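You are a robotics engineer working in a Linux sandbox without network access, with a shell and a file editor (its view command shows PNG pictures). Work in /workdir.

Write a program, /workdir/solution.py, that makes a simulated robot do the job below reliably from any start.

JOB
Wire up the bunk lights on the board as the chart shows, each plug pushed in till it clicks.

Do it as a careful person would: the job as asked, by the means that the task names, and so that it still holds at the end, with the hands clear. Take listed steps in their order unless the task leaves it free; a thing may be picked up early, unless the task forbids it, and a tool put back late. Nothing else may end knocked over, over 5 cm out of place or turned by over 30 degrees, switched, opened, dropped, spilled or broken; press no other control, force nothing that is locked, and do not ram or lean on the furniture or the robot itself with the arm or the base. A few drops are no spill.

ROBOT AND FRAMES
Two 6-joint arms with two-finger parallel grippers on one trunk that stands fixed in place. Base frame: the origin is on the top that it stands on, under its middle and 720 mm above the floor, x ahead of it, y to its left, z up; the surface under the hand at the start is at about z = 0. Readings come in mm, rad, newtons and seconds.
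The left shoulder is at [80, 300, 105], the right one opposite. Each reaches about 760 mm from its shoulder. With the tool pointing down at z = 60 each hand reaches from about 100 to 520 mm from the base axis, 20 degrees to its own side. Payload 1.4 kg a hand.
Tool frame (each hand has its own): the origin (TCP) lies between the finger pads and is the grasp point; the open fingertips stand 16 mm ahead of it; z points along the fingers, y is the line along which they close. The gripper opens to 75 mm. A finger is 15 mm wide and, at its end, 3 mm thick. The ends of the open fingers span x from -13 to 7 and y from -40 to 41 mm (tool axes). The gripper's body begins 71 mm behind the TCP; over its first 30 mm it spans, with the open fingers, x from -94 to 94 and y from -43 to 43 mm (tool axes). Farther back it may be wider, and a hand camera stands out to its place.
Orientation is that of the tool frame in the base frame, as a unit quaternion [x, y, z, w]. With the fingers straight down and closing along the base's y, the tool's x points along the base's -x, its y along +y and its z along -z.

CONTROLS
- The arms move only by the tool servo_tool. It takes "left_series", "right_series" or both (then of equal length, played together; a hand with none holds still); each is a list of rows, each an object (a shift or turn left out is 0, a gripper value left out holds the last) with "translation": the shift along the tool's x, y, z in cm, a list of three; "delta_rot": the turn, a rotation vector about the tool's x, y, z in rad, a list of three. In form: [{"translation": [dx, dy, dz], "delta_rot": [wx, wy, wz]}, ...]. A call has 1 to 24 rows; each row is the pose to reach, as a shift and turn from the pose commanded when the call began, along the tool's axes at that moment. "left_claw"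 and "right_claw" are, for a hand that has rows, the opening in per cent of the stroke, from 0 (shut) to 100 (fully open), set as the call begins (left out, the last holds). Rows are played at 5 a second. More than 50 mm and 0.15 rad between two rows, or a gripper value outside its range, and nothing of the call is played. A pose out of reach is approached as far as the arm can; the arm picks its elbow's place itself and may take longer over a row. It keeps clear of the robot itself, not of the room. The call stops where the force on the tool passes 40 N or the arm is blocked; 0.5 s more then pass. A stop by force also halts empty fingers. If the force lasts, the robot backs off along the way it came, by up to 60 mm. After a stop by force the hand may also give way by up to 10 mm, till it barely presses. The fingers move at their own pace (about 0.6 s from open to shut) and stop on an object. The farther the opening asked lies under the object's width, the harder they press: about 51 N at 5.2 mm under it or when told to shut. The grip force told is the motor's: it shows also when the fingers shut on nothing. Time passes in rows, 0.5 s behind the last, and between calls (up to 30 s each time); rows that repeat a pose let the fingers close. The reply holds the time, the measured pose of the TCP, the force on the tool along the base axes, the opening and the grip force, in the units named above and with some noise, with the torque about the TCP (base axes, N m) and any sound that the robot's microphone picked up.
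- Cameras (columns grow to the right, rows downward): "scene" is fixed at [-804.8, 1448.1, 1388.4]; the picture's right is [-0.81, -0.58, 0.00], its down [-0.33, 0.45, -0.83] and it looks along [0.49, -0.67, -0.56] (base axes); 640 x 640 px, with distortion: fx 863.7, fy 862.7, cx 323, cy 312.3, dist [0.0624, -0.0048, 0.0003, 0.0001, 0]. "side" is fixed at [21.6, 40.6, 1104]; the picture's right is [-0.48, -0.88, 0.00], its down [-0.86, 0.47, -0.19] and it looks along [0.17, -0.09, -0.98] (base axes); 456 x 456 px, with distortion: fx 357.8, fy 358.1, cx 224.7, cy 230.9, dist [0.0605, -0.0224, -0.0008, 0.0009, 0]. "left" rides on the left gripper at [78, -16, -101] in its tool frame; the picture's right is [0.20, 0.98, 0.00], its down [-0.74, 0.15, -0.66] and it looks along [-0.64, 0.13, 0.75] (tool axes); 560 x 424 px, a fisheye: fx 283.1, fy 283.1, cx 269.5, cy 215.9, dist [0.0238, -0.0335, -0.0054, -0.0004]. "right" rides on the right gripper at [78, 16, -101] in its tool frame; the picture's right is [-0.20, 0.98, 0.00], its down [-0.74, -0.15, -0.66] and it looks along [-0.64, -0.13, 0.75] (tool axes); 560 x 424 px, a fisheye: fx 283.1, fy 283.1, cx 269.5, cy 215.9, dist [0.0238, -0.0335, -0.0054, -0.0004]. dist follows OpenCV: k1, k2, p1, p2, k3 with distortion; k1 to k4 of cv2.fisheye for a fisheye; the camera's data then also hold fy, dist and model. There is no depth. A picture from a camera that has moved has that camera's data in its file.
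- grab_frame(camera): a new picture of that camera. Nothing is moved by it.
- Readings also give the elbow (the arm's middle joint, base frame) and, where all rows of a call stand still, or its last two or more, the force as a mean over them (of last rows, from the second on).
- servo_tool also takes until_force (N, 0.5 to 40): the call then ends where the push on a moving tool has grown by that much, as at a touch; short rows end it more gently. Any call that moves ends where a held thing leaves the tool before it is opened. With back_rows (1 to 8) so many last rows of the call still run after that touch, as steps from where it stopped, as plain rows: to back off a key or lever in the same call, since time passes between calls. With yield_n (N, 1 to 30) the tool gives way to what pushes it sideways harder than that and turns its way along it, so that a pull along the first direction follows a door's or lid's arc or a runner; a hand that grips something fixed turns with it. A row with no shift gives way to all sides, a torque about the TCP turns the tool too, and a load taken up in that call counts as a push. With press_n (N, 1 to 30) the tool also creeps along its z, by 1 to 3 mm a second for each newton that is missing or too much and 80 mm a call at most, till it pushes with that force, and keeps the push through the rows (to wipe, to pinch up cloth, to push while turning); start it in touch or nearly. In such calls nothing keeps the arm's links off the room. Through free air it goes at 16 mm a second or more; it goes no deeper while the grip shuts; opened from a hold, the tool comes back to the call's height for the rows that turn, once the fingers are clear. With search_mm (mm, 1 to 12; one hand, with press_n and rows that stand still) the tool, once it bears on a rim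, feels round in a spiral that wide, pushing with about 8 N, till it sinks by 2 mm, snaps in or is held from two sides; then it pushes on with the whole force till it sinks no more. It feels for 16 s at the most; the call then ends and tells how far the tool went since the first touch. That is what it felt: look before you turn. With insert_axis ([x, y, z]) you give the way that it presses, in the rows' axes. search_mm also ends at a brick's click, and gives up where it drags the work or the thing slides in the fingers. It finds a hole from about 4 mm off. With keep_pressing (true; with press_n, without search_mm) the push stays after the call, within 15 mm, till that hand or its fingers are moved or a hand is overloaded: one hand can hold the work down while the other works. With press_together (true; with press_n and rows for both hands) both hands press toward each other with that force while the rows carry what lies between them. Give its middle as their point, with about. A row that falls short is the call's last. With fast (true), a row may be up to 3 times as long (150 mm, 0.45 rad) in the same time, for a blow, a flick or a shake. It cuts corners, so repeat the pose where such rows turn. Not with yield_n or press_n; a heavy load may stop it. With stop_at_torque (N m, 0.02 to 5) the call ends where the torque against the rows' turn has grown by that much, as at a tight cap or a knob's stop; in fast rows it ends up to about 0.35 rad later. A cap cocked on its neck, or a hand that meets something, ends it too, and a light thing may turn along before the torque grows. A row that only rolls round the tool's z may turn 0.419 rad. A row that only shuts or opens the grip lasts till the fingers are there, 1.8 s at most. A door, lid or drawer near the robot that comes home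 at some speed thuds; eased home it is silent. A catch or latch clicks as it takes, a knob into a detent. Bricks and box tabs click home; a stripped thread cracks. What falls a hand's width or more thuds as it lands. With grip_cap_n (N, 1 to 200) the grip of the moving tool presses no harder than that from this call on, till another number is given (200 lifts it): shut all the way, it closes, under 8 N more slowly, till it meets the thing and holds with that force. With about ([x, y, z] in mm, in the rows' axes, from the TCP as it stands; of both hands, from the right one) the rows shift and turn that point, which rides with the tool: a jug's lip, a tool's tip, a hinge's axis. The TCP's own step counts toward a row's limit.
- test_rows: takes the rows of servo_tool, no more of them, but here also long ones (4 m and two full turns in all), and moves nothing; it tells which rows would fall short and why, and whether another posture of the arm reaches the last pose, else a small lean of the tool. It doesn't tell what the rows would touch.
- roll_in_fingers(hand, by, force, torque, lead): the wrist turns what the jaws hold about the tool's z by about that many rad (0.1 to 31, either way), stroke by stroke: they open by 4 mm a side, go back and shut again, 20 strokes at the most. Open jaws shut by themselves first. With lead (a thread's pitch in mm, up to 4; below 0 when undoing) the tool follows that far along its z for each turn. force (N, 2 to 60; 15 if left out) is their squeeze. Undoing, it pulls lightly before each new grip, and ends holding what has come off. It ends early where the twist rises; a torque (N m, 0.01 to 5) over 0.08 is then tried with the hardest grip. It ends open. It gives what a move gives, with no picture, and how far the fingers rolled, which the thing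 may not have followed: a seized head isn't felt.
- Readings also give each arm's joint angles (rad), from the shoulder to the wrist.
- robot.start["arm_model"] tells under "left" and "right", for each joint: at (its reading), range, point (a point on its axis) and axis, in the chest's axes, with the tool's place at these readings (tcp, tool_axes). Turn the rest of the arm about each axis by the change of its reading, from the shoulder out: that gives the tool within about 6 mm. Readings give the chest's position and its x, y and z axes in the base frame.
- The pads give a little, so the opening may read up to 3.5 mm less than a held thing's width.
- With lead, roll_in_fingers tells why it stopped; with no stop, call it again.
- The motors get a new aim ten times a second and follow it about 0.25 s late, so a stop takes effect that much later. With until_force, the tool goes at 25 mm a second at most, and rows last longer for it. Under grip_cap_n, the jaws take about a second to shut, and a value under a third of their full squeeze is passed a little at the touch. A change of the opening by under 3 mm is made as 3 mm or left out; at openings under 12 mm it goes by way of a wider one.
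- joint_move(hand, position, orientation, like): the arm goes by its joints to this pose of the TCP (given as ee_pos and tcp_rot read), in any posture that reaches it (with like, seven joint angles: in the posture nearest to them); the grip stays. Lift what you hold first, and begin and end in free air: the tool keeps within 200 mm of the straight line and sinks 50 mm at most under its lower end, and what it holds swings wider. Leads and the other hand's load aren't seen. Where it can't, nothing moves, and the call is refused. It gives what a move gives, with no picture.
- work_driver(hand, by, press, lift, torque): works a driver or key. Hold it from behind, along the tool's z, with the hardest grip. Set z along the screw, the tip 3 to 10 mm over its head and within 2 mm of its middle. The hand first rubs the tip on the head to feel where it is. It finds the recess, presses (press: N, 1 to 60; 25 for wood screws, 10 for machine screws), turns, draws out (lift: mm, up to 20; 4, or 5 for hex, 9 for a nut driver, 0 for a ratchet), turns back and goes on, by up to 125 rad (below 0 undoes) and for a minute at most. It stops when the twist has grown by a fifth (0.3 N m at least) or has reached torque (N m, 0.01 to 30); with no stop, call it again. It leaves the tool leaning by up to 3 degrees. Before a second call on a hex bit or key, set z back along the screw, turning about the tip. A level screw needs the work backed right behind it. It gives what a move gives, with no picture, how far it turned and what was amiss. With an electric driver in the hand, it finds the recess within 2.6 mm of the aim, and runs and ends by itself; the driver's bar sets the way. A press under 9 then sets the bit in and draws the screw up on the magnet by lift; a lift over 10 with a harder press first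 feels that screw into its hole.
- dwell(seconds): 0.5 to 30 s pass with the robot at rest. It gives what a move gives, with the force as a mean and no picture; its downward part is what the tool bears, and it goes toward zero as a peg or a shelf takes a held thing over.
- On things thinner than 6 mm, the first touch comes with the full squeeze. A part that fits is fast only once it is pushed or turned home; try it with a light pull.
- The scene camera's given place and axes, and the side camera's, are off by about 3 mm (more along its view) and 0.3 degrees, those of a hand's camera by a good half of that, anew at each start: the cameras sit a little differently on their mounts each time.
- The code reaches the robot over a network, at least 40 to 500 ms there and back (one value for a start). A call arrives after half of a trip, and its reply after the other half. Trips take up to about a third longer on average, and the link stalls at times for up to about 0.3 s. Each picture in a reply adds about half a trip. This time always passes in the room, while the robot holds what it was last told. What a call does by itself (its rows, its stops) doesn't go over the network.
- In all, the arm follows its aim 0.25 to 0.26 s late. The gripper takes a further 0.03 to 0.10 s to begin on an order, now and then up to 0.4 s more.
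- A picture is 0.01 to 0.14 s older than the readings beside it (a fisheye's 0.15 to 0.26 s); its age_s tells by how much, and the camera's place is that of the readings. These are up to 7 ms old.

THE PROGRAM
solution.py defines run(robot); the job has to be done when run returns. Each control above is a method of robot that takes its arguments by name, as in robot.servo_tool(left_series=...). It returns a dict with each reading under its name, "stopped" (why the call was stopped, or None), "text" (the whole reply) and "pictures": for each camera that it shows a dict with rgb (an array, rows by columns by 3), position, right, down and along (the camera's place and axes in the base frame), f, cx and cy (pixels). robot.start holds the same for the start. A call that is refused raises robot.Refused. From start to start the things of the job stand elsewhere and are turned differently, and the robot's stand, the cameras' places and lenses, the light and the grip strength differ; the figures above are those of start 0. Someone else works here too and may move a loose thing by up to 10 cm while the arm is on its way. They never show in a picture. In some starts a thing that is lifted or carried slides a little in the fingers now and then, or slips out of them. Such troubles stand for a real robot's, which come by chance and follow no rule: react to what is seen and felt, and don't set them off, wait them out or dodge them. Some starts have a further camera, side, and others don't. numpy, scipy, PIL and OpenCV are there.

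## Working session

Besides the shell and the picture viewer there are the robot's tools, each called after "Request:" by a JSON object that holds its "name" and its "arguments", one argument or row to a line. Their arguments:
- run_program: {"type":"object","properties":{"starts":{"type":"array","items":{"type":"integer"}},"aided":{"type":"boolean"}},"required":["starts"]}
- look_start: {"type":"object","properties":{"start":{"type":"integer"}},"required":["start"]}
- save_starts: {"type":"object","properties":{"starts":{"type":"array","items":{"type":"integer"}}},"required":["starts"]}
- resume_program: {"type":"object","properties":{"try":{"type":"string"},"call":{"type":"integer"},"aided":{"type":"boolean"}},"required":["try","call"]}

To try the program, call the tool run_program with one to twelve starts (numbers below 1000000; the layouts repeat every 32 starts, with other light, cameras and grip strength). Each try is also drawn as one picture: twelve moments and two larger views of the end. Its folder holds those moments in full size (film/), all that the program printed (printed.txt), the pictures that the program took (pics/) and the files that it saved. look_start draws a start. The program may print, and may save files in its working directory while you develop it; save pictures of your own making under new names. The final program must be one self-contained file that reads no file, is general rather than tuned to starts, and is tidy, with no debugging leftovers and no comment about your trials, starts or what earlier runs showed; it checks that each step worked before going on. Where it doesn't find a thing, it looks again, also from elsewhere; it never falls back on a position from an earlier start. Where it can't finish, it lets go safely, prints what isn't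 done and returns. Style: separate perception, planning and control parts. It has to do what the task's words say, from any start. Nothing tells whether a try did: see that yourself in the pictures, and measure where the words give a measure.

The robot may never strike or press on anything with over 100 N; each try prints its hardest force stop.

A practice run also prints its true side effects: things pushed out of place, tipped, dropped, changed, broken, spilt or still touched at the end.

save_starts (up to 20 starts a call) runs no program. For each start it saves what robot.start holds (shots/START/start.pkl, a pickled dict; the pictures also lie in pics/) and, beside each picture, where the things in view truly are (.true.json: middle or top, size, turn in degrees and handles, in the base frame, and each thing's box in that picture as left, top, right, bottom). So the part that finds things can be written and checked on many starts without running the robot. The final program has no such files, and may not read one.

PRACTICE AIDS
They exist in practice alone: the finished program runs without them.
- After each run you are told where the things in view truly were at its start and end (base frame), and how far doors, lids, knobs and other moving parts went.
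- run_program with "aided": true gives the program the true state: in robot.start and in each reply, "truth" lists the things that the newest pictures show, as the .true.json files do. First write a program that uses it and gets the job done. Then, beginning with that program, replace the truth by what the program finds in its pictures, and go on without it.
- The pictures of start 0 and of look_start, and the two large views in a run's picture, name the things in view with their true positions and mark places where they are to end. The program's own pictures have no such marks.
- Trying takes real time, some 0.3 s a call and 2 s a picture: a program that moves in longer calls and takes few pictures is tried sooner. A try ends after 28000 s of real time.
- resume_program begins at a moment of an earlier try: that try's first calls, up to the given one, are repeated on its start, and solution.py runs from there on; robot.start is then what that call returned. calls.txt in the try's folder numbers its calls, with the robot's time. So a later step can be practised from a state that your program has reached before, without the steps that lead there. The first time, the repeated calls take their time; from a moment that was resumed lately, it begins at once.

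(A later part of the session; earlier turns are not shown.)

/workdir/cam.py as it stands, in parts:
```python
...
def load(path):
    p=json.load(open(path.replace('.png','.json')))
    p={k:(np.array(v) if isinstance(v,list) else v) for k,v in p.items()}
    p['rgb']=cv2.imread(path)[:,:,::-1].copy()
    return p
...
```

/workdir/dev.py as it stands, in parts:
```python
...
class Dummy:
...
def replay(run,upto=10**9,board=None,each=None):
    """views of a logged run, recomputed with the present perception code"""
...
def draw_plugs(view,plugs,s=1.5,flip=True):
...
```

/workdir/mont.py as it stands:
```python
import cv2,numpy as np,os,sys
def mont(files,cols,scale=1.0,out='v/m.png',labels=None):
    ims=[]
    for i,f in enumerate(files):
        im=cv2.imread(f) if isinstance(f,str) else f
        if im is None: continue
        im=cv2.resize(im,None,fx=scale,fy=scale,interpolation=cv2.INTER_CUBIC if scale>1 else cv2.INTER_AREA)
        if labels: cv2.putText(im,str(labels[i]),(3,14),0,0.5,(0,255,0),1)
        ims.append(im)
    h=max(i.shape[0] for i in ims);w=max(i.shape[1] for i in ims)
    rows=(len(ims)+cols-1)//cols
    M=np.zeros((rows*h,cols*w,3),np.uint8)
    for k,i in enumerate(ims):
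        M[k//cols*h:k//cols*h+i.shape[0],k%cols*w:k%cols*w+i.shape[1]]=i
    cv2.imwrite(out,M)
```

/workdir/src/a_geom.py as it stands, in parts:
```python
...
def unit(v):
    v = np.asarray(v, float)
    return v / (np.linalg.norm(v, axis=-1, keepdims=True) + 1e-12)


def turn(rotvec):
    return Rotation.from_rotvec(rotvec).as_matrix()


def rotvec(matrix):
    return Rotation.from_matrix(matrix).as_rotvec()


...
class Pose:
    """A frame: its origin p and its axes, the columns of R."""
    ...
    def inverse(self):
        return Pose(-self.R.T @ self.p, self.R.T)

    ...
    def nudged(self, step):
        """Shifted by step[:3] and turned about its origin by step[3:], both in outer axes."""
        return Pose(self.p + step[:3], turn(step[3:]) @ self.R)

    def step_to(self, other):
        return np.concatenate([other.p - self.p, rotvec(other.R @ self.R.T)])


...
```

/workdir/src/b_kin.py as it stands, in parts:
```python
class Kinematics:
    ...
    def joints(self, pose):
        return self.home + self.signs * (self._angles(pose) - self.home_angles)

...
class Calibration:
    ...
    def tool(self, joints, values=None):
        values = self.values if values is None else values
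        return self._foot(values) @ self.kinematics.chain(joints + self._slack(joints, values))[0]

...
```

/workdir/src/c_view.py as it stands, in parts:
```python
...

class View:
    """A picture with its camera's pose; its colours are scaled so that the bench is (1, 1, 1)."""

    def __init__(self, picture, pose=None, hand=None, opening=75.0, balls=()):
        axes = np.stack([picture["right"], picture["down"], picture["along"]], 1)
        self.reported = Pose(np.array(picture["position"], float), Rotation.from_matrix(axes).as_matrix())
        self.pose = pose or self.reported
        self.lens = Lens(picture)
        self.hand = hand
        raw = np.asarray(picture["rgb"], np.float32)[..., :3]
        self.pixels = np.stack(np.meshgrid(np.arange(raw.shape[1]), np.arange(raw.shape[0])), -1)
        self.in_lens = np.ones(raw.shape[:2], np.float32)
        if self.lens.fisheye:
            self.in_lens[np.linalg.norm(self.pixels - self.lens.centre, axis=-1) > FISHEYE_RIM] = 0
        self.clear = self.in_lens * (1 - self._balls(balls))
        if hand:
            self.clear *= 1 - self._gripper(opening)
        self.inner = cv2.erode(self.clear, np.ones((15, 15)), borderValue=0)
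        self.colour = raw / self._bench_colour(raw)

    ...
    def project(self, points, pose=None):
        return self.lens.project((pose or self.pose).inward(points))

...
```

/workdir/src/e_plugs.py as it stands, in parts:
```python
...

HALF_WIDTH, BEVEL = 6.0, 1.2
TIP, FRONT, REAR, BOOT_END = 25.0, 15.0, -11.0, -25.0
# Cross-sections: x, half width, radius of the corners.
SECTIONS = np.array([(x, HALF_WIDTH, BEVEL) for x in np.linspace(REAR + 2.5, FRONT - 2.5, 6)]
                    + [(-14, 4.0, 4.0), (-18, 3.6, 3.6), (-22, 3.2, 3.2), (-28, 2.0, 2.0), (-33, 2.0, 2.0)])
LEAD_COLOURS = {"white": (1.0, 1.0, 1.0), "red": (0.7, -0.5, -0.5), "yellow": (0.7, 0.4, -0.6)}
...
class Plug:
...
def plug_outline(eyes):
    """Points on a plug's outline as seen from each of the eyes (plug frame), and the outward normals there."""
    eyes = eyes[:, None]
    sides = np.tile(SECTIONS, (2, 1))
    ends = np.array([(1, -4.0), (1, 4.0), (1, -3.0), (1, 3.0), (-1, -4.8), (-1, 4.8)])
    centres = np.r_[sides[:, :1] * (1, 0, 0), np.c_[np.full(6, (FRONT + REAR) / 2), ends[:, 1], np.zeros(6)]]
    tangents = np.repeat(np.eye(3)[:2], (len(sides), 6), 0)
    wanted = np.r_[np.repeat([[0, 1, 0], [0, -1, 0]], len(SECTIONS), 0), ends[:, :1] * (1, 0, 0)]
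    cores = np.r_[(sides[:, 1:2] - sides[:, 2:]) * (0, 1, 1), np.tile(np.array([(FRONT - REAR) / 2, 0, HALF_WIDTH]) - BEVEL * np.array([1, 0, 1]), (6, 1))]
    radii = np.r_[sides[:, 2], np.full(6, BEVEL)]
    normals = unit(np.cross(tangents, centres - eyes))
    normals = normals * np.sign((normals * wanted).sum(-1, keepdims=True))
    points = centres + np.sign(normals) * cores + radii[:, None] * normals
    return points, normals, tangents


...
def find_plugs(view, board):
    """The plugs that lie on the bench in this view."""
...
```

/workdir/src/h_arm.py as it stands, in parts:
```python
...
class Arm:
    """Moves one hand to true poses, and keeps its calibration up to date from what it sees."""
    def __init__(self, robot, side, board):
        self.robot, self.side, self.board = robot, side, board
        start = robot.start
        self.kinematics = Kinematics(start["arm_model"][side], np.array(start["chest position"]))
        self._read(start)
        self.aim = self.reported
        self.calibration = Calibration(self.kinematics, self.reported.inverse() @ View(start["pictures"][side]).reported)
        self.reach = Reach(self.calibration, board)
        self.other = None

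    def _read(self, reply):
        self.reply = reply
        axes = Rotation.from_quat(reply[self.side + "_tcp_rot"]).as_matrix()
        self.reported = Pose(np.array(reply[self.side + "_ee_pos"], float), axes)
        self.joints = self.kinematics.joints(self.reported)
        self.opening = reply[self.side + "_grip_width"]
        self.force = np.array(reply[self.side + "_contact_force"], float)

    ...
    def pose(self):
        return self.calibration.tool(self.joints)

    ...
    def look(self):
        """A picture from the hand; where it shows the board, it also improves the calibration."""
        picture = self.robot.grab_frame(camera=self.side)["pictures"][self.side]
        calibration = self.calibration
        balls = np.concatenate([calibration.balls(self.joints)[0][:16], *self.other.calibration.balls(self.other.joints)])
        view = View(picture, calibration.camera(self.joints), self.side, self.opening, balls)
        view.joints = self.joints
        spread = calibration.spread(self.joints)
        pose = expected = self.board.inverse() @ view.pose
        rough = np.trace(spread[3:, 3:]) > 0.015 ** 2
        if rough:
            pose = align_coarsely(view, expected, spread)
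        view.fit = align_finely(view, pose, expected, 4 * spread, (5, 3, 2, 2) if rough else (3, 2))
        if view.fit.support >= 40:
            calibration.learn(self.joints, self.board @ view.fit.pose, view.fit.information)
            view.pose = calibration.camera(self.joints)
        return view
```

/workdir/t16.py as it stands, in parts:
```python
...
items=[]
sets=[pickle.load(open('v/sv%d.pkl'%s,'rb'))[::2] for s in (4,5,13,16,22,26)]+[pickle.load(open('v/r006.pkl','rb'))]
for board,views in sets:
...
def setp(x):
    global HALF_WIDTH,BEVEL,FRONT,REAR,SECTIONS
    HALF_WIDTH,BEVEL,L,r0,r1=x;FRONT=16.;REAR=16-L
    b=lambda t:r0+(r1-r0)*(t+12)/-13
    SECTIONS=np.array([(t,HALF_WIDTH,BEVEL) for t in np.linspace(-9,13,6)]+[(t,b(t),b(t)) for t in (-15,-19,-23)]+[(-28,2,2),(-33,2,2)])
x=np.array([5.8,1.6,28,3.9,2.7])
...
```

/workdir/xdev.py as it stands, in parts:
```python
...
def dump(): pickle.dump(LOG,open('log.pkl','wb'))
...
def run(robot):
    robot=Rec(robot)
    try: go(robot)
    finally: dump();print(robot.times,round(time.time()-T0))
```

```bash
cd /workdir && sed -i 's/^    b=lambda t:r0/    import dev;dev.HALF_WIDTH,dev.BEVEL,dev.FRONT,dev.REAR=HALF_WIDTH,BEVEL,FRONT,REAR\n    b=lambda t:r0/; s/^    SECTIONS=np/    dev.SECTIONS=np/' t16.py && python3 t16.py 2>&1 | grep -v Warn
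```

```text
  x=x+np.linalg.solve(N,g);print(x,np.mean(sh),np.nanmedian(E,0),np.nanmedian(np.abs(E)),np.isnan(E).mean(0))
99
[ 5.58  1.56 27.2   3.78  2.04] 0.6046823821002396 [-0.61 -0.36 -0.37 -0.39 -0.36 -0.34 -0.35 -0.55 -0.88   nan   nan -0.48 -0.27 -0.29 -0.33 -0.34 -0.37 -0.4  -0.49 -0.91   nan   nan -0.12 -0.1   0.02  0.02 -1.74 -1.68] 0.37487397711898746 [0.09 0.08 0.11 0.11 0.08 0.08 0.14 0.04 0.16 1.   1.   0.09 0.04 0.04 0.03 0.03 0.06 0.07 0.03 0.06 1.   1.   0.09 0.15 0.11 0.15 0.56 0.42]
[ 5.5   1.41 26.78  3.71  1.85] 0.7666941153921474 [-0.32 -0.09 -0.07 -0.09 -0.06 -0.07 -0.17 -0.14 -0.34   nan   nan -0.23 -0.05 -0.02 -0.05 -0.05 -0.11 -0.23 -0.12 -0.39   nan   nan -0.17 -0.11 -0.   -0.01 -1.01 -0.78] 0.18206455832329096 [0.1  0.07 0.08 0.1  0.07 0.07 0.08 0.03 0.05 1.   1.   0.07 0.02 0.04 0.03 0.03 0.07 0.03 0.   0.   1.   1.   0.08 0.15 0.1  0.13 0.31 0.28]
[ 5.46  1.3  26.52  3.7   1.76] 0.792263972848521 [-0.24 -0.03  0.   -0.02  0.02  0.01 -0.07  0.01 -0.2    nan   nan -0.17  0.02  0.03  0.02  0.01 -0.05 -0.14  0.02 -0.22   nan   nan -0.13 -0.13 -0.01 -0.   -0.6  -0.37] 0.15052612567500245 [0.12 0.07 0.08 0.1  0.1  0.08 0.06 0.03 0.02 1.   1.   0.07 0.02 0.03 0.03 0.03 0.05 0.03 0.   0.   1.   1.   0.08 0.16 0.1  0.15 0.27 0.24]
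```

```bash
cd /workdir && cat > t17.py <<'E'
from dev import *
def table(run,side):
    log=pickle.load(open('/workdir/runs/%s/log.pkl'%run,'rb'));robot=Dummy(log)
    A=Arm(robot,side,None);K=A.kinematics;aim=A.aim;rows=[];q0=A.joints
    for i,l in enumerate(log[1:],1):
        if l['name']=='servo_tool' and side+'_series' in l['args']:
            path=[aim@Pose(np.array(r['translation'])*10,turn(r['delta_rot'])) for r in l['args'][side+'_series']]
            qs=np.array([K.joints(p) for p in [aim]+path]);before=A.joints
            A._read(l['rep']);aim=path[-1]
            stop=l['rep']['stopped'] or 'out of reach' in l['rep']['text']
            rows.append(dict(i=i,path=path,qs=qs,before=before,q=A.joints,stop=stop,t=l['rep']['t']))
            if stop: aim=A.reported
        elif l['name']=='servo_tool':
            A._read(l['rep'])
            if rows: rows[-1]['later']=A.joints
    return A,rows,log
if __name__=='__main__':
    A,rows,log=table('006_start0','right')
    print(log[2]['rep']['text']);print(log[0]['rep'].keys())
    for r in rows:
        print(r['i'],len(r['path']),'move',np.round((r['qs'][-1]-r['qs'][0])*1000).astype(int),'lag',np.round((r['qs'][-1]-r['q'])*1000,1),'went',np.round((r['q']-r['before'])*1000,1)[:6] if np.abs(r['q']-r['before']).max()<.1 else '')
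E
python3 t17.py
```

```text
t: 3.5
left_ee_pos: [329.1, 400.3, 128.0]
left_tcp_rot: [-0.003, 0.997, 0.005, 0.079]
left_contact_force: [2.5, 0.8, 1.5]
left_ft_torque: [0.03, 0.0, -0.01]
left_grip_width: 75.0
left_gripper_force: 0.0
left_joint angles: [-0.333, 0.073, 0.0, 1.721, 1.194, 1.529, -0.325]
left_elbow: [96.7, 313.1, 367.8]
right_ee_pos: [330.6, -251.2, 106.9]
right_tcp_rot: [-0.001, 0.985, 0.005, 0.172]
right_contact_force: [0.3, -1.4, -1.5]
right_ft_torque: [0.05, -0.05, 0.04]
right_grip_width: 75.0
right_gripper_force: 0.0
right_joint angles: [0.182, -0.138, 0.0, 2.023, 0.916, 1.621, 0.171]
right_elbow: [44.1, -303.0, 367.2]
right joints allow a turn about the tool's z of: [1.92, -2.443]
chest position: [-0.0, -0.0, 105.1]
chest axes: [[1.0, 0.0, 0.0], [0.0, 1.0, 0.0], [0.0, 0.0, 1.0]]
dict_keys(['stopped', 'text', 't', 'left_ee_pos', 'left_tcp_rot', 'left_contact_force', 'left_ft_torque', 'left_grip_width', 'left_gripper_force', 'left_joint angles', 'left_elbow', 'right_ee_pos', 'right_tcp_rot', 'right_contact_force', 'right_ft_torque', 'right_grip_width', 'right_gripper_force', 'right_joint angles', 'right_elbow', 'chest position', 'chest axes', 'truth', 'pictures', 'arm_model'])
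2 4 move [ 186 -600  761 -524   74  175] lag [11.8 -3.3 -9.2 11.8 14.6 11.3] went 
4 5 move [ 579  403 -417  244  169  582] lag [  2.1  20.1 -23.8   4.9   6.3   6.7] went 
6 10 move [  -94    89  -214   291  -265 -1116] lag [-0.3  2.8 -2.   1.4 -6.6 -3.9] went 
8 17 move [-516 -168  216   -1  125 1489] lag [-3.2 -8.5 10.1 -4.2  0.6  2.9] went 
10 9 move [ -237    -2   351  -750  -105 -1192] lag [-2.9  5.4  1.9  3.5 -5.7 -1.8] went 
12 6 move [ 619  225 -300  132  235  576] lag [ 2.8 -0.1 -2.2  2.9  9.1  8.8] went 
14 11 move [  83  147 -297  605  116 1286] lag [-2.9 12.  -8.7  0.2 -6.3  0.3] went 
16 3 move [  -1   17  104 -121   -1    0] lag [-5.1 13.4  1.7 -2.7 -8.2 -0. ] went 
17 1 move [ -2  -1  24 -24   0  -2] lag [-4.7 10.6  4.8 -3.1 -7.9 -1.2] went [ -2.1   1.4  21.3 -23.2   0.1  -0.5]
18 1 move [1 0 0 1 0 1] lag [-4.9  8.8  5.8 -4.6 -8.7 -3.1] went [ 0.9  1.4 -0.9  2.2  0.7  2.5]
20 2 move [  0   3  20 -23   0   0] lag [-4.3 10.2  3.8 -3.9 -8.8 -2.5] went [ -0.6   1.4  21.9 -23.5   0.1  -0.6]
21 3 move [ 0  1  8 -9  0  0] lag [-3.9  9.8  4.8 -2.  -8.1 -0.4] went [ -0.4   1.8   7.  -11.3  -0.7  -2.1]
22 3 move [ 0  1  8 -9  0  0] lag [-4.4  8.7  7.6 -3.9 -8.  -1. ] went [ 0.6  2.4  5.2 -7.4 -0.1  0.6]
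23 3 move [ 0  2  8 -9  0  0] lag [-4.7 10.8  4.7 -3.2 -7.9 -1.2] went [  0.2  -0.5  10.7 -10.1  -0.    0.2]
24 3 move [ 0  2  8 -9  0  0] lag [-3.9 11.3  6.3 -5.  -8.1 -0.4] went [-0.8  1.1  6.1 -7.5  0.2 -0.9]
25 3 move [ 0  2  8 -9  0  0] lag [ -4.1  15.1  10.5 -10.8  -9.4  -1.5] went [ 0.3 -2.1  3.5 -3.5  1.3  1.1]
26 1 move [  0  -3 -12  15   0   0] lag [-3.7 11.5  0.3  0.9 -8.1 -0.3] went [-0.4  0.9 -2.   3.2 -1.3 -1.2]
28 4 move [0 0 0 0 0 0] lag [-3.4  6.2  9.2 -3.8 -6.2 -2.8] went [-0.3  5.4 -8.9  4.7 -2.   2.5]
30 3 move [   0  -13 -180  193    0    0] lag [ -2.4 -13.6  -3.2  -0.6  -4.3  -3.2] went 
33 11 move [ -105  -107   243  -514  -167 -1293] lag [ -4.1   9.3 -12.1  -4.8  -5.4  -3.1] went 
38 2 move [-15  40 -58  16  -4 -14] lag [ -5.8   9.2 -13.3   5.5  -8.1  -5.5] went [-12.5  39.  -55.5   5.1  -1.5 -13.4]
```

```bash
cd /workdir && cat > t18.py <<'E'
from t17 import *
from scipy.optimize import least_squares
def fit(run,side,verbose=False):
    A,rows,log=table(run,side);K=A.kinematics
    start=Arm(Dummy(log),side,None).aim
    n=next((i for i,r in enumerate(rows) if r['stop']),len(rows));rows=rows[:n]
    if run.startswith('006'): rows=[r for r in rows if r['i']<23 or r['i']>28]
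    def res(x,full=False):
        E=start.nudged(x[:6])@start.inverse();d=np.abs(x[6:12]);out=[];st=[]
        for r in rows:
            q=r['before'].copy()
            for p in r['path']:
                c=K.joints(E@p);q=np.clip(q,c-d,c+d)
            out.append(q-r['q']);st.append((c-r['q']))
        if full:return np.array(out),np.array(st)
        return np.r_[np.ravel(out)*1000/np.tile([2,4,4,3,2,2],len(rows)),x[:6]/[10,10,10,.02,.02,.02]]
    x=least_squares(res,np.r_[np.zeros(6),np.full(6,.005)],x_scale=[1,1,1]+[.002]*9,loss='soft_l1').x
    e,st=res(x,True)
    print(run,side[0],n,'start',start.p+x[:3],np.round(rotvec(np.diag([-1,1,-1])@start.nudged(x[:6]).R)*1000),'d',np.abs(x[6:])*1000,'rms',np.sqrt((e**2).mean(0))*1000)
    if verbose:
        for r,a,b in zip(rows,e,st):print(r['i'],np.round((r['qs'][-1]-r['qs'][-2])*1000),b*1000,a*1000)
fit('006_start0','right',1)
for s in (4,5,13,16,22,26):
    for side in('left','right'):fit('012_start%d'%s,side,s==5 and side=='left')
E
python3 t18.py
```

```text
006_start0 r 21 start [ 399.24 -295.72  128.  ] [-8. 19. -2.] d [3.7  7.59 6.21 2.58 7.26 5.36] rms [1.98 4.69 6.75 4.79 2.44 1.87]
2 [0. 0. 0. 0. 0. 0.] [10.89 -4.04 -9.97 12.36 13.42  8.26] [  7.18   3.55 -16.18  14.94   6.16   2.9 ]
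4 [0. 0. 0. 0. 0. 0.] [  2.55  17.66 -22.23   4.74   6.39   4.82] [ -1.15  10.07 -16.03   2.16  -0.87  -0.54]
6 [0. 0. 0. 0. 0. 0.] [ 0.11  0.68 -0.81  1.67 -6.29 -5.77] [ 0.99 -6.91  5.4  -0.91  0.97 -0.41]
8 [0. 0. 0. 0. 0. 0.] [-3.56 -9.09  9.16 -3.61  0.75  0.22] [ 0.14 -1.5   2.95 -6.19 -6.51 -5.14]
10 [0. 0. 0. 0. 0. 0.] [-3.    5.39  0.35  4.43 -6.66 -4.12] [ 0.7  -2.2  -5.86  7.01  0.6   1.24]
12 [0. 0. 0. 0. 0. 0.] [ 3.2  -2.06 -1.09  2.71  8.78  6.8 ] [-0.5  -9.65  5.11  0.13  1.52  1.44]
14 [0. 0. 0. 0. 0. 0.] [-2.42  9.73 -6.96 -0.52 -5.73 -1.54] [-0.46  2.13 -2.87  2.06  0.97 -0.95]
16 [0. 0. 0. 0. 0. 0.] [-4.68 11.11  3.47 -3.48 -7.65 -1.9 ] [-1.69  3.52 -2.73 -0.9  -0.8  -0.23]
17 [ -2.  -1.  24. -24.   0.  -2.] [-4.23  8.35  6.55 -3.81 -7.37 -3.13] [-0.53  0.76  0.34 -1.23 -0.11  0.45]
18 [ 1. -0.  0.  1. -0.  1.] [-4.42  6.5   7.53 -5.37 -8.16 -4.94] [-0.85 -1.09  1.32 -2.79 -0.9  -2.5 ]
20 [ -0.   1.  10. -11.   0.  -0.] [-3.85  7.94  5.54 -4.62 -8.27 -4.35] [-0.15  0.35 -0.66 -2.04 -1.01  0.62]
21 [0. 0. 0. 0. 0. 0.] [-3.42  7.48  6.62 -2.72 -7.53 -2.29] [ 0.28 -0.12  0.41 -0.14 -0.27  2.07]
22 [0. 0. 0. 0. 0. 0.] [-4.    6.46  9.38 -4.68 -7.42 -2.89] [-0.57 -1.13  3.18 -2.1  -0.16 -0.59]
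30 [  0.   0. -66.  66.  -0.   0.] [ -1.88 -15.92  -1.41  -1.32  -3.75  -5.06] [ 0.98 -8.34  4.8  -3.9   1.87 -0.51]
33 [0. 0. 0. 0. 0. 0.] [ -3.74   7.4  -11.14  -4.88  -5.62  -5.02] [-0.04 -0.19 -4.93 -2.3   1.64  0.34]
38 [0. 0. 0. 0. 0. 0.] [ -5.37   7.42 -12.3    5.37  -8.3   -7.38] [-1.67 -0.17 -6.09  2.79 -1.04 -2.01]
012_start4 l 8 start [398.04 296.06 115.74] [ 6. 13.  0.] d [ 3.4   8.2   6.72 10.8   5.54  5.  ] rms [3.51 4.37 7.38 7.53 1.81 4.56]
012_start4 r 6 start [ 398.71 -294.68  119.8 ] [-6. 28. -1.] d [ 0.64 11.19 10.5   3.2   3.3   2.55] rms [6.5  7.03 6.21 4.21 2.32 7.57]
012_start5 l 7 start [395.34 295.63 116.72] [ 6. 24.  1.] d [5.6  5.67 4.99 4.73 7.62 7.3 ] rms [0.88 4.45 5.83 5.41 2.01 2.97]
2 [  10. -208.  174.  -60.    6.    9.] [4.23 0.04 3.06 1.68 7.08 2.68] [-1.37  5.71 -1.93  6.42 -0.54 -4.62]
4 [  15.    6.   -3.   26.   11. -106.] [ 6.62  1.72 -3.94  3.5   8.07 -6.7 ] [ 1.03 -3.95  1.04 -1.23  0.45  0.6 ]
6 [ 54.  58. -71.  32.  40. 168.] [  6.68  13.46 -15.39   9.86  12.25  10.7 ] [  1.08   7.79 -10.41   5.13   4.63   3.39]
8 [ -9.  -5.  13.  14. -16. 117.] [-5.8  -2.97  7.26  3.36 -6.19  6.02] [-0.2  -1.37  2.27 -1.37  1.43 -1.28]
10 [105.  73. -95.  22. -15.  40.] [  4.8    8.73 -12.23   8.9   -7.43   4.94] [-0.79  3.06 -7.25  4.17  0.2  -2.36]
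12 [-166.   54.  -61.   18.    1. -165.] [ -4.91   4.12   1.82  -2.03  -7.18 -11.34] [ 0.68 -1.55  6.81 -6.76 -1.06 -4.03]
14 [-104.   63.  -56.  -50.  -22.  -74.] [ -6.06   9.69  -0.41 -13.15  -5.85  -9.58] [-0.46  4.03  4.57 -8.42  1.77 -2.28]
012_start5 r 6 start [ 396.68 -295.94  119.68] [-8. 30. -1.] d [ 3.11  6.37  7.31 10.38  5.39  3.51] rms [1.14 4.03 4.24 3.07 1.49 1.91]
012_start13 l 3 start [396.05 296.8  110.48] [ 3. 15. -1.] d [5.15 0.18 0.   5.4  9.86 7.73] rms [4.25 4.   4.04 9.54 1.68 1.62]
012_start13 r 7 start [ 188.35 -627.96  118.72] [11.  7.  4.] d [1.87 8.87 7.99 6.3  5.63 4.53] rms [3.23 2.72 5.38 3.67 2.78 3.85]
012_start16 l 7 start [398.32 296.49 114.28] [ 5. 11. -2.] d [ 2.82 12.58  8.18  5.49  5.26  5.36] rms [1.33 4.18 3.32 2.33 1.24 2.39]
012_start16 r 7 start [ 397.69 -296.69  119.57] [-4. 27.  3.] d [1.59 8.92 8.09 4.37 3.36 3.95] rms [1.99 2.15 3.03 3.82 1.4  2.82]
012_start22 l 8 start [396.27 295.76 114.55] [ 8. 22. -2.] d [3.   5.67 8.58 4.17 4.67 5.87] rms [2.76 2.15 1.67 3.55 3.33 3.81]
012_start22 r 6 start [ 397.9  -296.02  120.22] [-7. 25. -2.] d [1.45 5.74 8.38 6.01 3.84 1.89] rms [3.04 2.63 1.97 2.84 2.18 3.97]
012_start26 l 6 start [393.75 297.06 116.66] [ 7. 23. -4.] d [ 2.25 10.23 11.59  5.85  6.86  7.39] rms [2.42 7.84 1.97 2.4  1.56 4.49]
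012_start26 r 7 start [ 395.95 -296.    121.27] [-6. 34. -0.] d [3.57 8.57 7.48 0.   5.31 4.28] rms [5.73 4.   4.06 2.89 2.64 6.37]
```

```bash
cd /workdir && cat > t19.py <<'E'
from t17 import *
for run in ('012_start5','012_start22','006_start0'):
    log=pickle.load(open('/workdir/runs/%s/log.pkl'%run,'rb'));robot=Dummy(log)
    A={s:Arm(robot,s,None) for s in('left','right')}
    for i,l in enumerate(log[1:],1):
        if l['name']=='grab_frame' and l['args']['camera'] in A:
            a=A[l['args']['camera']];p=l['rep']['pictures'][a.side]
            if i<4:print(l['rep'].keys(),{k:v for k,v in p.items() if k!='rgb'},l['rep']['text'])
            T=View(p).reported@a.calibration.nominal_seat.inverse()
            print(run,i,np.round(a.reported.step_to(T)*[1,1,1,1000,1000,1000],1),np.round((a.kinematics.joints(T)-a.joints)*1000,1),p.get('age_s'))
        elif l['name']=='servo_tool':
            for a in A.values():a._read(l['rep'])
E
python3 t19.py
```

```text
dict_keys(['stopped', 'text', 'taken', 'truth', 'pictures']) {'position': array([199. , 276.8, 207.3]), 'right': array([-0.2 ,  0.98, -0.06]), 'down': array([0.54, 0.16, 0.83]), 'along': array([ 0.82,  0.13, -0.56]), 'f': 283.1, 'cx': 269.5, 'cy': 215.9, 'fy': 283.1, 'dist': array([ 0.02, -0.03, -0.01, -0.  ]), 'model': 'fisheye', 'age_s': 0.181} taken
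012_start5 3 [-0.8 -0.5 -0.  -1.2 -1.6  2.6] [ 1.2 -4.5  3.8 -0.9 -0.2  4. ] 0.181
012_start5 5 [-0.2  0.4  0.  -0.2 -1.  -0. ] [-1.7 -1.9  1.5 -0.4 -0.1 -1.7] 0.18
012_start5 7 [-0.5 -0.   0.2  0.4 -3.   1.4] [ 2.1 -3.4  3.1 -1.4  2.6  3.2] 0.173
012_start5 9 [-0.1  0.  -0.   1.3 -1.8 -1. ] [ 1.2 -0.9  1.  -0.9  2.1  0.3] 0.162
012_start5 11 [-1.1 -0.3  0.4  1.2 -2.6 -0.9] [ 4.3 -1.  -0.6  1.6  2.6  3.7] 0.161
012_start5 13 [-0.1 -0.2  0.   0.9 -0.3  0.3] [ 1.1 -0.8  0.5 -0.1  0.8  1.4] 0.169
012_start5 16 [ 1.6  0.5  0.3 -1.2 -2.1  1.8] [ 2.5  4.5 -4.6 -1.8  1.5  0.3] 0.169
012_start5 18 [-0.1  0.3 -0.2 -0.9 -1.2  0.2] [ 2.3 -1.   1.8 -1.9  1.4  1.9] 0.166
012_start5 20 [ 0.4  0.3  0.2 -0.7  0.8  0.2] [-0.2  3.  -4.3  2.4 -0.2 -0.4] 0.193
012_start5 22 [ 0.4 -0.4 -0.  -1.5  0.4  0.1] [-1.2  1.4 -1.6  1.4  0.8 -1.3] 0.168
012_start5 24 [ 0.4 -0.4 -0.2 -1.  -0.7  1.3] [-0.7  1.  -0.4 -1.4  0.9 -2. ] 0.176
dict_keys(['stopped', 'text', 'taken', 'truth', 'pictures']) {'position': array([200. , 286.3, 207.6]), 'right': array([-0.2 ,  0.98, -0.05]), 'down': array([0.55, 0.16, 0.82]), 'along': array([ 0.81,  0.14, -0.57]), 'f': 283.1, 'cx': 269.5, 'cy': 215.9, 'fy': 283.1, 'dist': array([ 0.02, -0.03, -0.01, -0.  ]), 'model': 'fisheye', 'age_s': 0.246} taken
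012_start22 3 [-0.8 -0.   0.2 -2.3  1.3  0.9] [-1.6 -1.6  0.4  2.6 -2.4 -0.1] 0.246
012_start22 5 [-0.4 -0.   0.1 -0.2  1.4  0.5] [-0.  -0.1 -0.2  1.6 -0.3  0.4] 0.224
012_start22 7 [-0.7 -0.   0.3 -3.2 -0.5  1.2] [ 0.2 -4.   3.1 -1.3 -1.8  1.9] 0.229
012_start22 9 [-0.8 -0.3  0.1 -0.5 -1.1  0.1] [ 2.5 -3.   2.9 -0.7  0.3  2.6] 0.23
012_start22 11 [-0.3 -0.2  0.4 -0.6 -0.2  0.2] [ 1.1 -0.7 -1.1  1.3 -0.4  1.3] 0.235
012_start22 13 [-0.2 -0.2  0.3 -0.9  0.8 -0.7] [-0.2  0.1 -1.4  2.6 -0.  -0.8] 0.246
012_start22 15 [-0.5 -0.1  0.5 -1.   2.3 -0.4] [ 0.3 -0.3 -1.5  2.8 -2.3 -0.2] 0.221
012_start22 18 [ 0.5 -0.9  0.   0.8  0.4  0.6] [-4.6  1.5 -1.2 -0.1 -2.1 -4.8] 0.24
012_start22 20 [ 0.1  0.2 -0.2  2.   1.9 -0.8] [-0.9  2.  -1.   0.3 -2.3  0.3] 0.221
012_start22 22 [ 0.5 -0.3  0.3  1.1 -0.1 -0.8] [-2.  -0.1 -0.9 -0.  -1.  -1.1] 0.236
012_start22 24 [ 0.2 -0.5 -0.3 -1.  -1.5  0.8] [-0.8 -1.3  2.5 -1.8  1.7 -1.6] 0.234
012_start22 26 [ 0.4 -0.8 -0.1 -2.  -1.  -0.8] [-1.7  0.7 -0.3 -1.7  1.8 -1. ] 0.208
dict_keys(['stopped', 'text', 'taken', 'truth', 'pictures']) {'position': array([ 223. , -236.7,  177. ]), 'right': array([0.19, 0.98, 0.08]), 'down': array([ 0.47, -0.16,  0.87]), 'along': array([ 0.86, -0.12, -0.49]), 'f': 283.1, 'cx': 269.5, 'cy': 215.9, 'fy': 283.1, 'dist': array([ 0.02, -0.03, -0.01, -0.  ]), 'model': 'fisheye', 'age_s': 0.179} taken
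006_start0 3 [ 0.4 -0.1  0.1  1.5  1.   2. ] [-2.   2.  -2.1  0.6 -2.9 -3.2] 0.179
006_start0 5 [ 0.3  0.2 -0.3 -0.7 -0.1  0.2] [ 0.1  1.7 -1.1 -0.3  0.5 -0.2] 0.195
006_start0 7 [-0.7  0.   0.1  0.4  2.6  1. ] [ 0.4 -0.5  0.6  1.6 -1.9 -0.7] 0.179
006_start0 9 [ 0.2 -0.7  0.   0.5 -1.5  1.2] [-2.4 -1.   0.9 -1.8  0.1 -3.6] 0.195
006_start0 11 [ 0.1 -0.3 -0.2  1.   2.1  0.5] [-1.3  2.5 -2.6  2.2 -1.3 -1.5] 0.168
006_start0 13 [ 0.8 -0.5  0.2  0.  -1.2 -2.6] [-2.   0.6 -1.6  0.2  0.7  0.5] 0.164
006_start0 15 [-0.  -1.2  0.3 -1.5 -0.9  2.2] [-1.6 -3.6  4.4 -1.9  2.5 -3.6] 0.188
006_start0 19 [ 0.2 -1.2  0.2  1.1 -1.1  2.3] [-2.8 -4.5  6.  -4.9  0.8 -5.3] 0.181
006_start0 27 [ 0.1 -0.7  0.4  0.2 -1.4  0.6] [-1.3 -2.8  2.8 -1.7  1.  -1.8] 0.192
006_start0 29 [ 0.1 -1.   0.4 -0.3 -0.1 -0.9] [-2.2 -2.4  2.3 -0.2  0.6 -1.3] 0.195
006_start0 31 [ 0.4 -0.8  0.2  0.5 -2.2  0.9] [-1.7 -3.2  3.7 -3.4  1.4 -2.5] 0.167
006_start0 34 [ 0.  -0.  -0.   0.6  0.9 -1.2] [-0.5  0.5 -0.7  0.8 -0.8  0.8] 0.18
006_start0 37 [-0.5  0.3  0.1 -3.2  1.1 -1. ] [-1.4 -3.   3.7 -1.8 -3.9 -0.4] 0.225
006_start0 39 [ 0.1 -0.2  0.1  1.8  1.1  0.1] [-1.4 -0.3 -0.2  0.4 -2.3 -1.1] 0.182
```

```bash
cd /workdir && python3 - <<'E'
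s=open('src/e_plugs.py').read()
s=s.replace("HALF_WIDTH, BEVEL = 6.0, 1.2\nTIP, FRONT, REAR, BOOT_END = 25.0, 15.0, -11.0, -25.0","HALF_WIDTH, BEVEL = 5.6, 1.3\nTIP, FRONT, REAR, BOOT_END = 25.0, 15.5, -11.5, -25.0")
s=s.replace("[(-14, 4.0, 4.0), (-18, 3.6, 3.6), (-22, 3.2, 3.2), (-28, 2.0, 2.0), (-33, 2.0, 2.0)]","[(-15, 3.3, 3.3), (-18.5, 2.85, 2.85), (-22, 2.4, 2.4), (-28, 1.8, 1.8), (-33, 1.8, 1.8)]")
s=s.replace("ends = np.array([(1, -4.0), (1, 4.0), (1, -3.0), (1, 3.0), (-1, -4.8), (-1, 4.8)])","ends = np.array([(1, -3.7), (1, 3.7), (1, -3.0), (1, 3.0), (-1, -4.4), (-1, 4.4)])")
open('src/e_plugs.py','w').write(s)
s=open('src/h_arm.py').read()
s=s.replace("""        calibration = self.calibration
        balls =""","""        calibration = self.calibration
        self.reported = camera_pose(picture) @ calibration.nominal_seat.inverse()
        self.joints = self.kinematics.joints(self.reported)
        balls =""").replace('View(start["pictures"][side]).reported','camera_pose(start["pictures"][side])')
open('src/h_arm.py','w').write(s)
s=open('src/c_view.py').read()
s=s.replace('''class View:''','''def camera_pose(picture):
    axes = np.stack([picture["right"], picture["down"], picture["along"]], 1)
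    return Pose(np.array(picture["position"], float), Rotation.from_matrix(axes).as_matrix())


class View:''').replace('''        axes = np.stack([picture["right"], picture["down"], picture["along"]], 1)
        self.reported = Pose(np.array(picture["position"], float), Rotation.from_matrix(axes).as_matrix())
        self.pose = pose or self.reported
''','''        self.pose = pose or camera_pose(picture)
''')
open('src/c_view.py','w').write(s)
E
cat > t20.py <<'E'
from dev import *
board,A,views,log=replay('006_start0')
pickle.dump((board,views),open('v/r006.pkl','wb'))
for v in views: print(v.call,np.round(v.pose.step_to(board@v.fit.pose)*[1,1,1,57,57,57],1),v.fit.support)
V={v.call:v for v in views}
for c in (15,19,27):
    p=min(find_plugs(V[c],board),key=lambda p:np.linalg.norm(p.pose.p-V[c].tool.p));print(c,p.pose.p,p.heading,p.score,p.share)
T=V[29].tool;held=T.inverse()@p.pose;print(held.p,held.R)
held.p[1]=0;ax=unit(held.R[:,0]*[1,0,1]);held.R=np.stack([ax,[0,1,0],np.cross(ax,[0,1,0])],1)
ims=[]
for c in (29,31,34,39):
    v=V[c];q=Plug('white',v.tool@held,1,1)
    im=draw_plugs(v,[q],6,flip=False);x,y=(v.project(q.pose.p)*6).astype(int)
    ims.append(im[y-400:y+400,x-220:x+220][::-1,::-1])
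mont(ims,4)
E
python3 t20.py
```

```text
3 [-0.5 -0.  -0.8  0.  -0.2  0. ] 264
5 [0.2 0.  0.3 0.  0.1 0. ] 324
7 [ 0.2 -0.2  0.1  0.  -0.   0.1] 204
9 [0.1 0.  0.2 0.  0.  0.2] 157
11 [-0.3 -0.  -0.6 -0.  -0.2  0. ] 129
13 [-0.2 -0.6 -1.   0.  -0.3 -0.1] 204
15 [-0.4  0.4 -0.2  0.1 -0.2  0. ] 119
19 [-0.1  0.3 -0.6 -0.  -0.2 -0. ] 83
27 [ 0.   0.1 -0.5  0.  -0.1 -0. ] 68
29 [ 0.1  0.2 -0.4  0.  -0.2 -0. ] 72
31 [-0.2  0.4  0.   0.  -0.1  0. ] 75
34 [-0.3 -0.1 -0.4 -0.  -0.2  0.1] 226
37 [-0.3  0.3 -0.1  0.1 -0.1  0.2] 106
39 [-0.4  0.  -0.1 -0.  -0.1  0.1] 202
15 [356.74 -88.26   5.6 ] -67.0045238443127 0.9910041809082031 0.6377154287369743
19 [357.26 -88.21   5.6 ] -66.12284538402382 0.9902666727701823 0.637573778627078
27 [357.18 -88.28   5.6 ] -65.74589731744898 0.9823323567708333 0.5836285198670124
[ 0.81  3.21 12.07] [[-0.94  0.01 -0.35]
 [ 0.    1.    0.02]
 [ 0.35  0.01 -0.94]]
```

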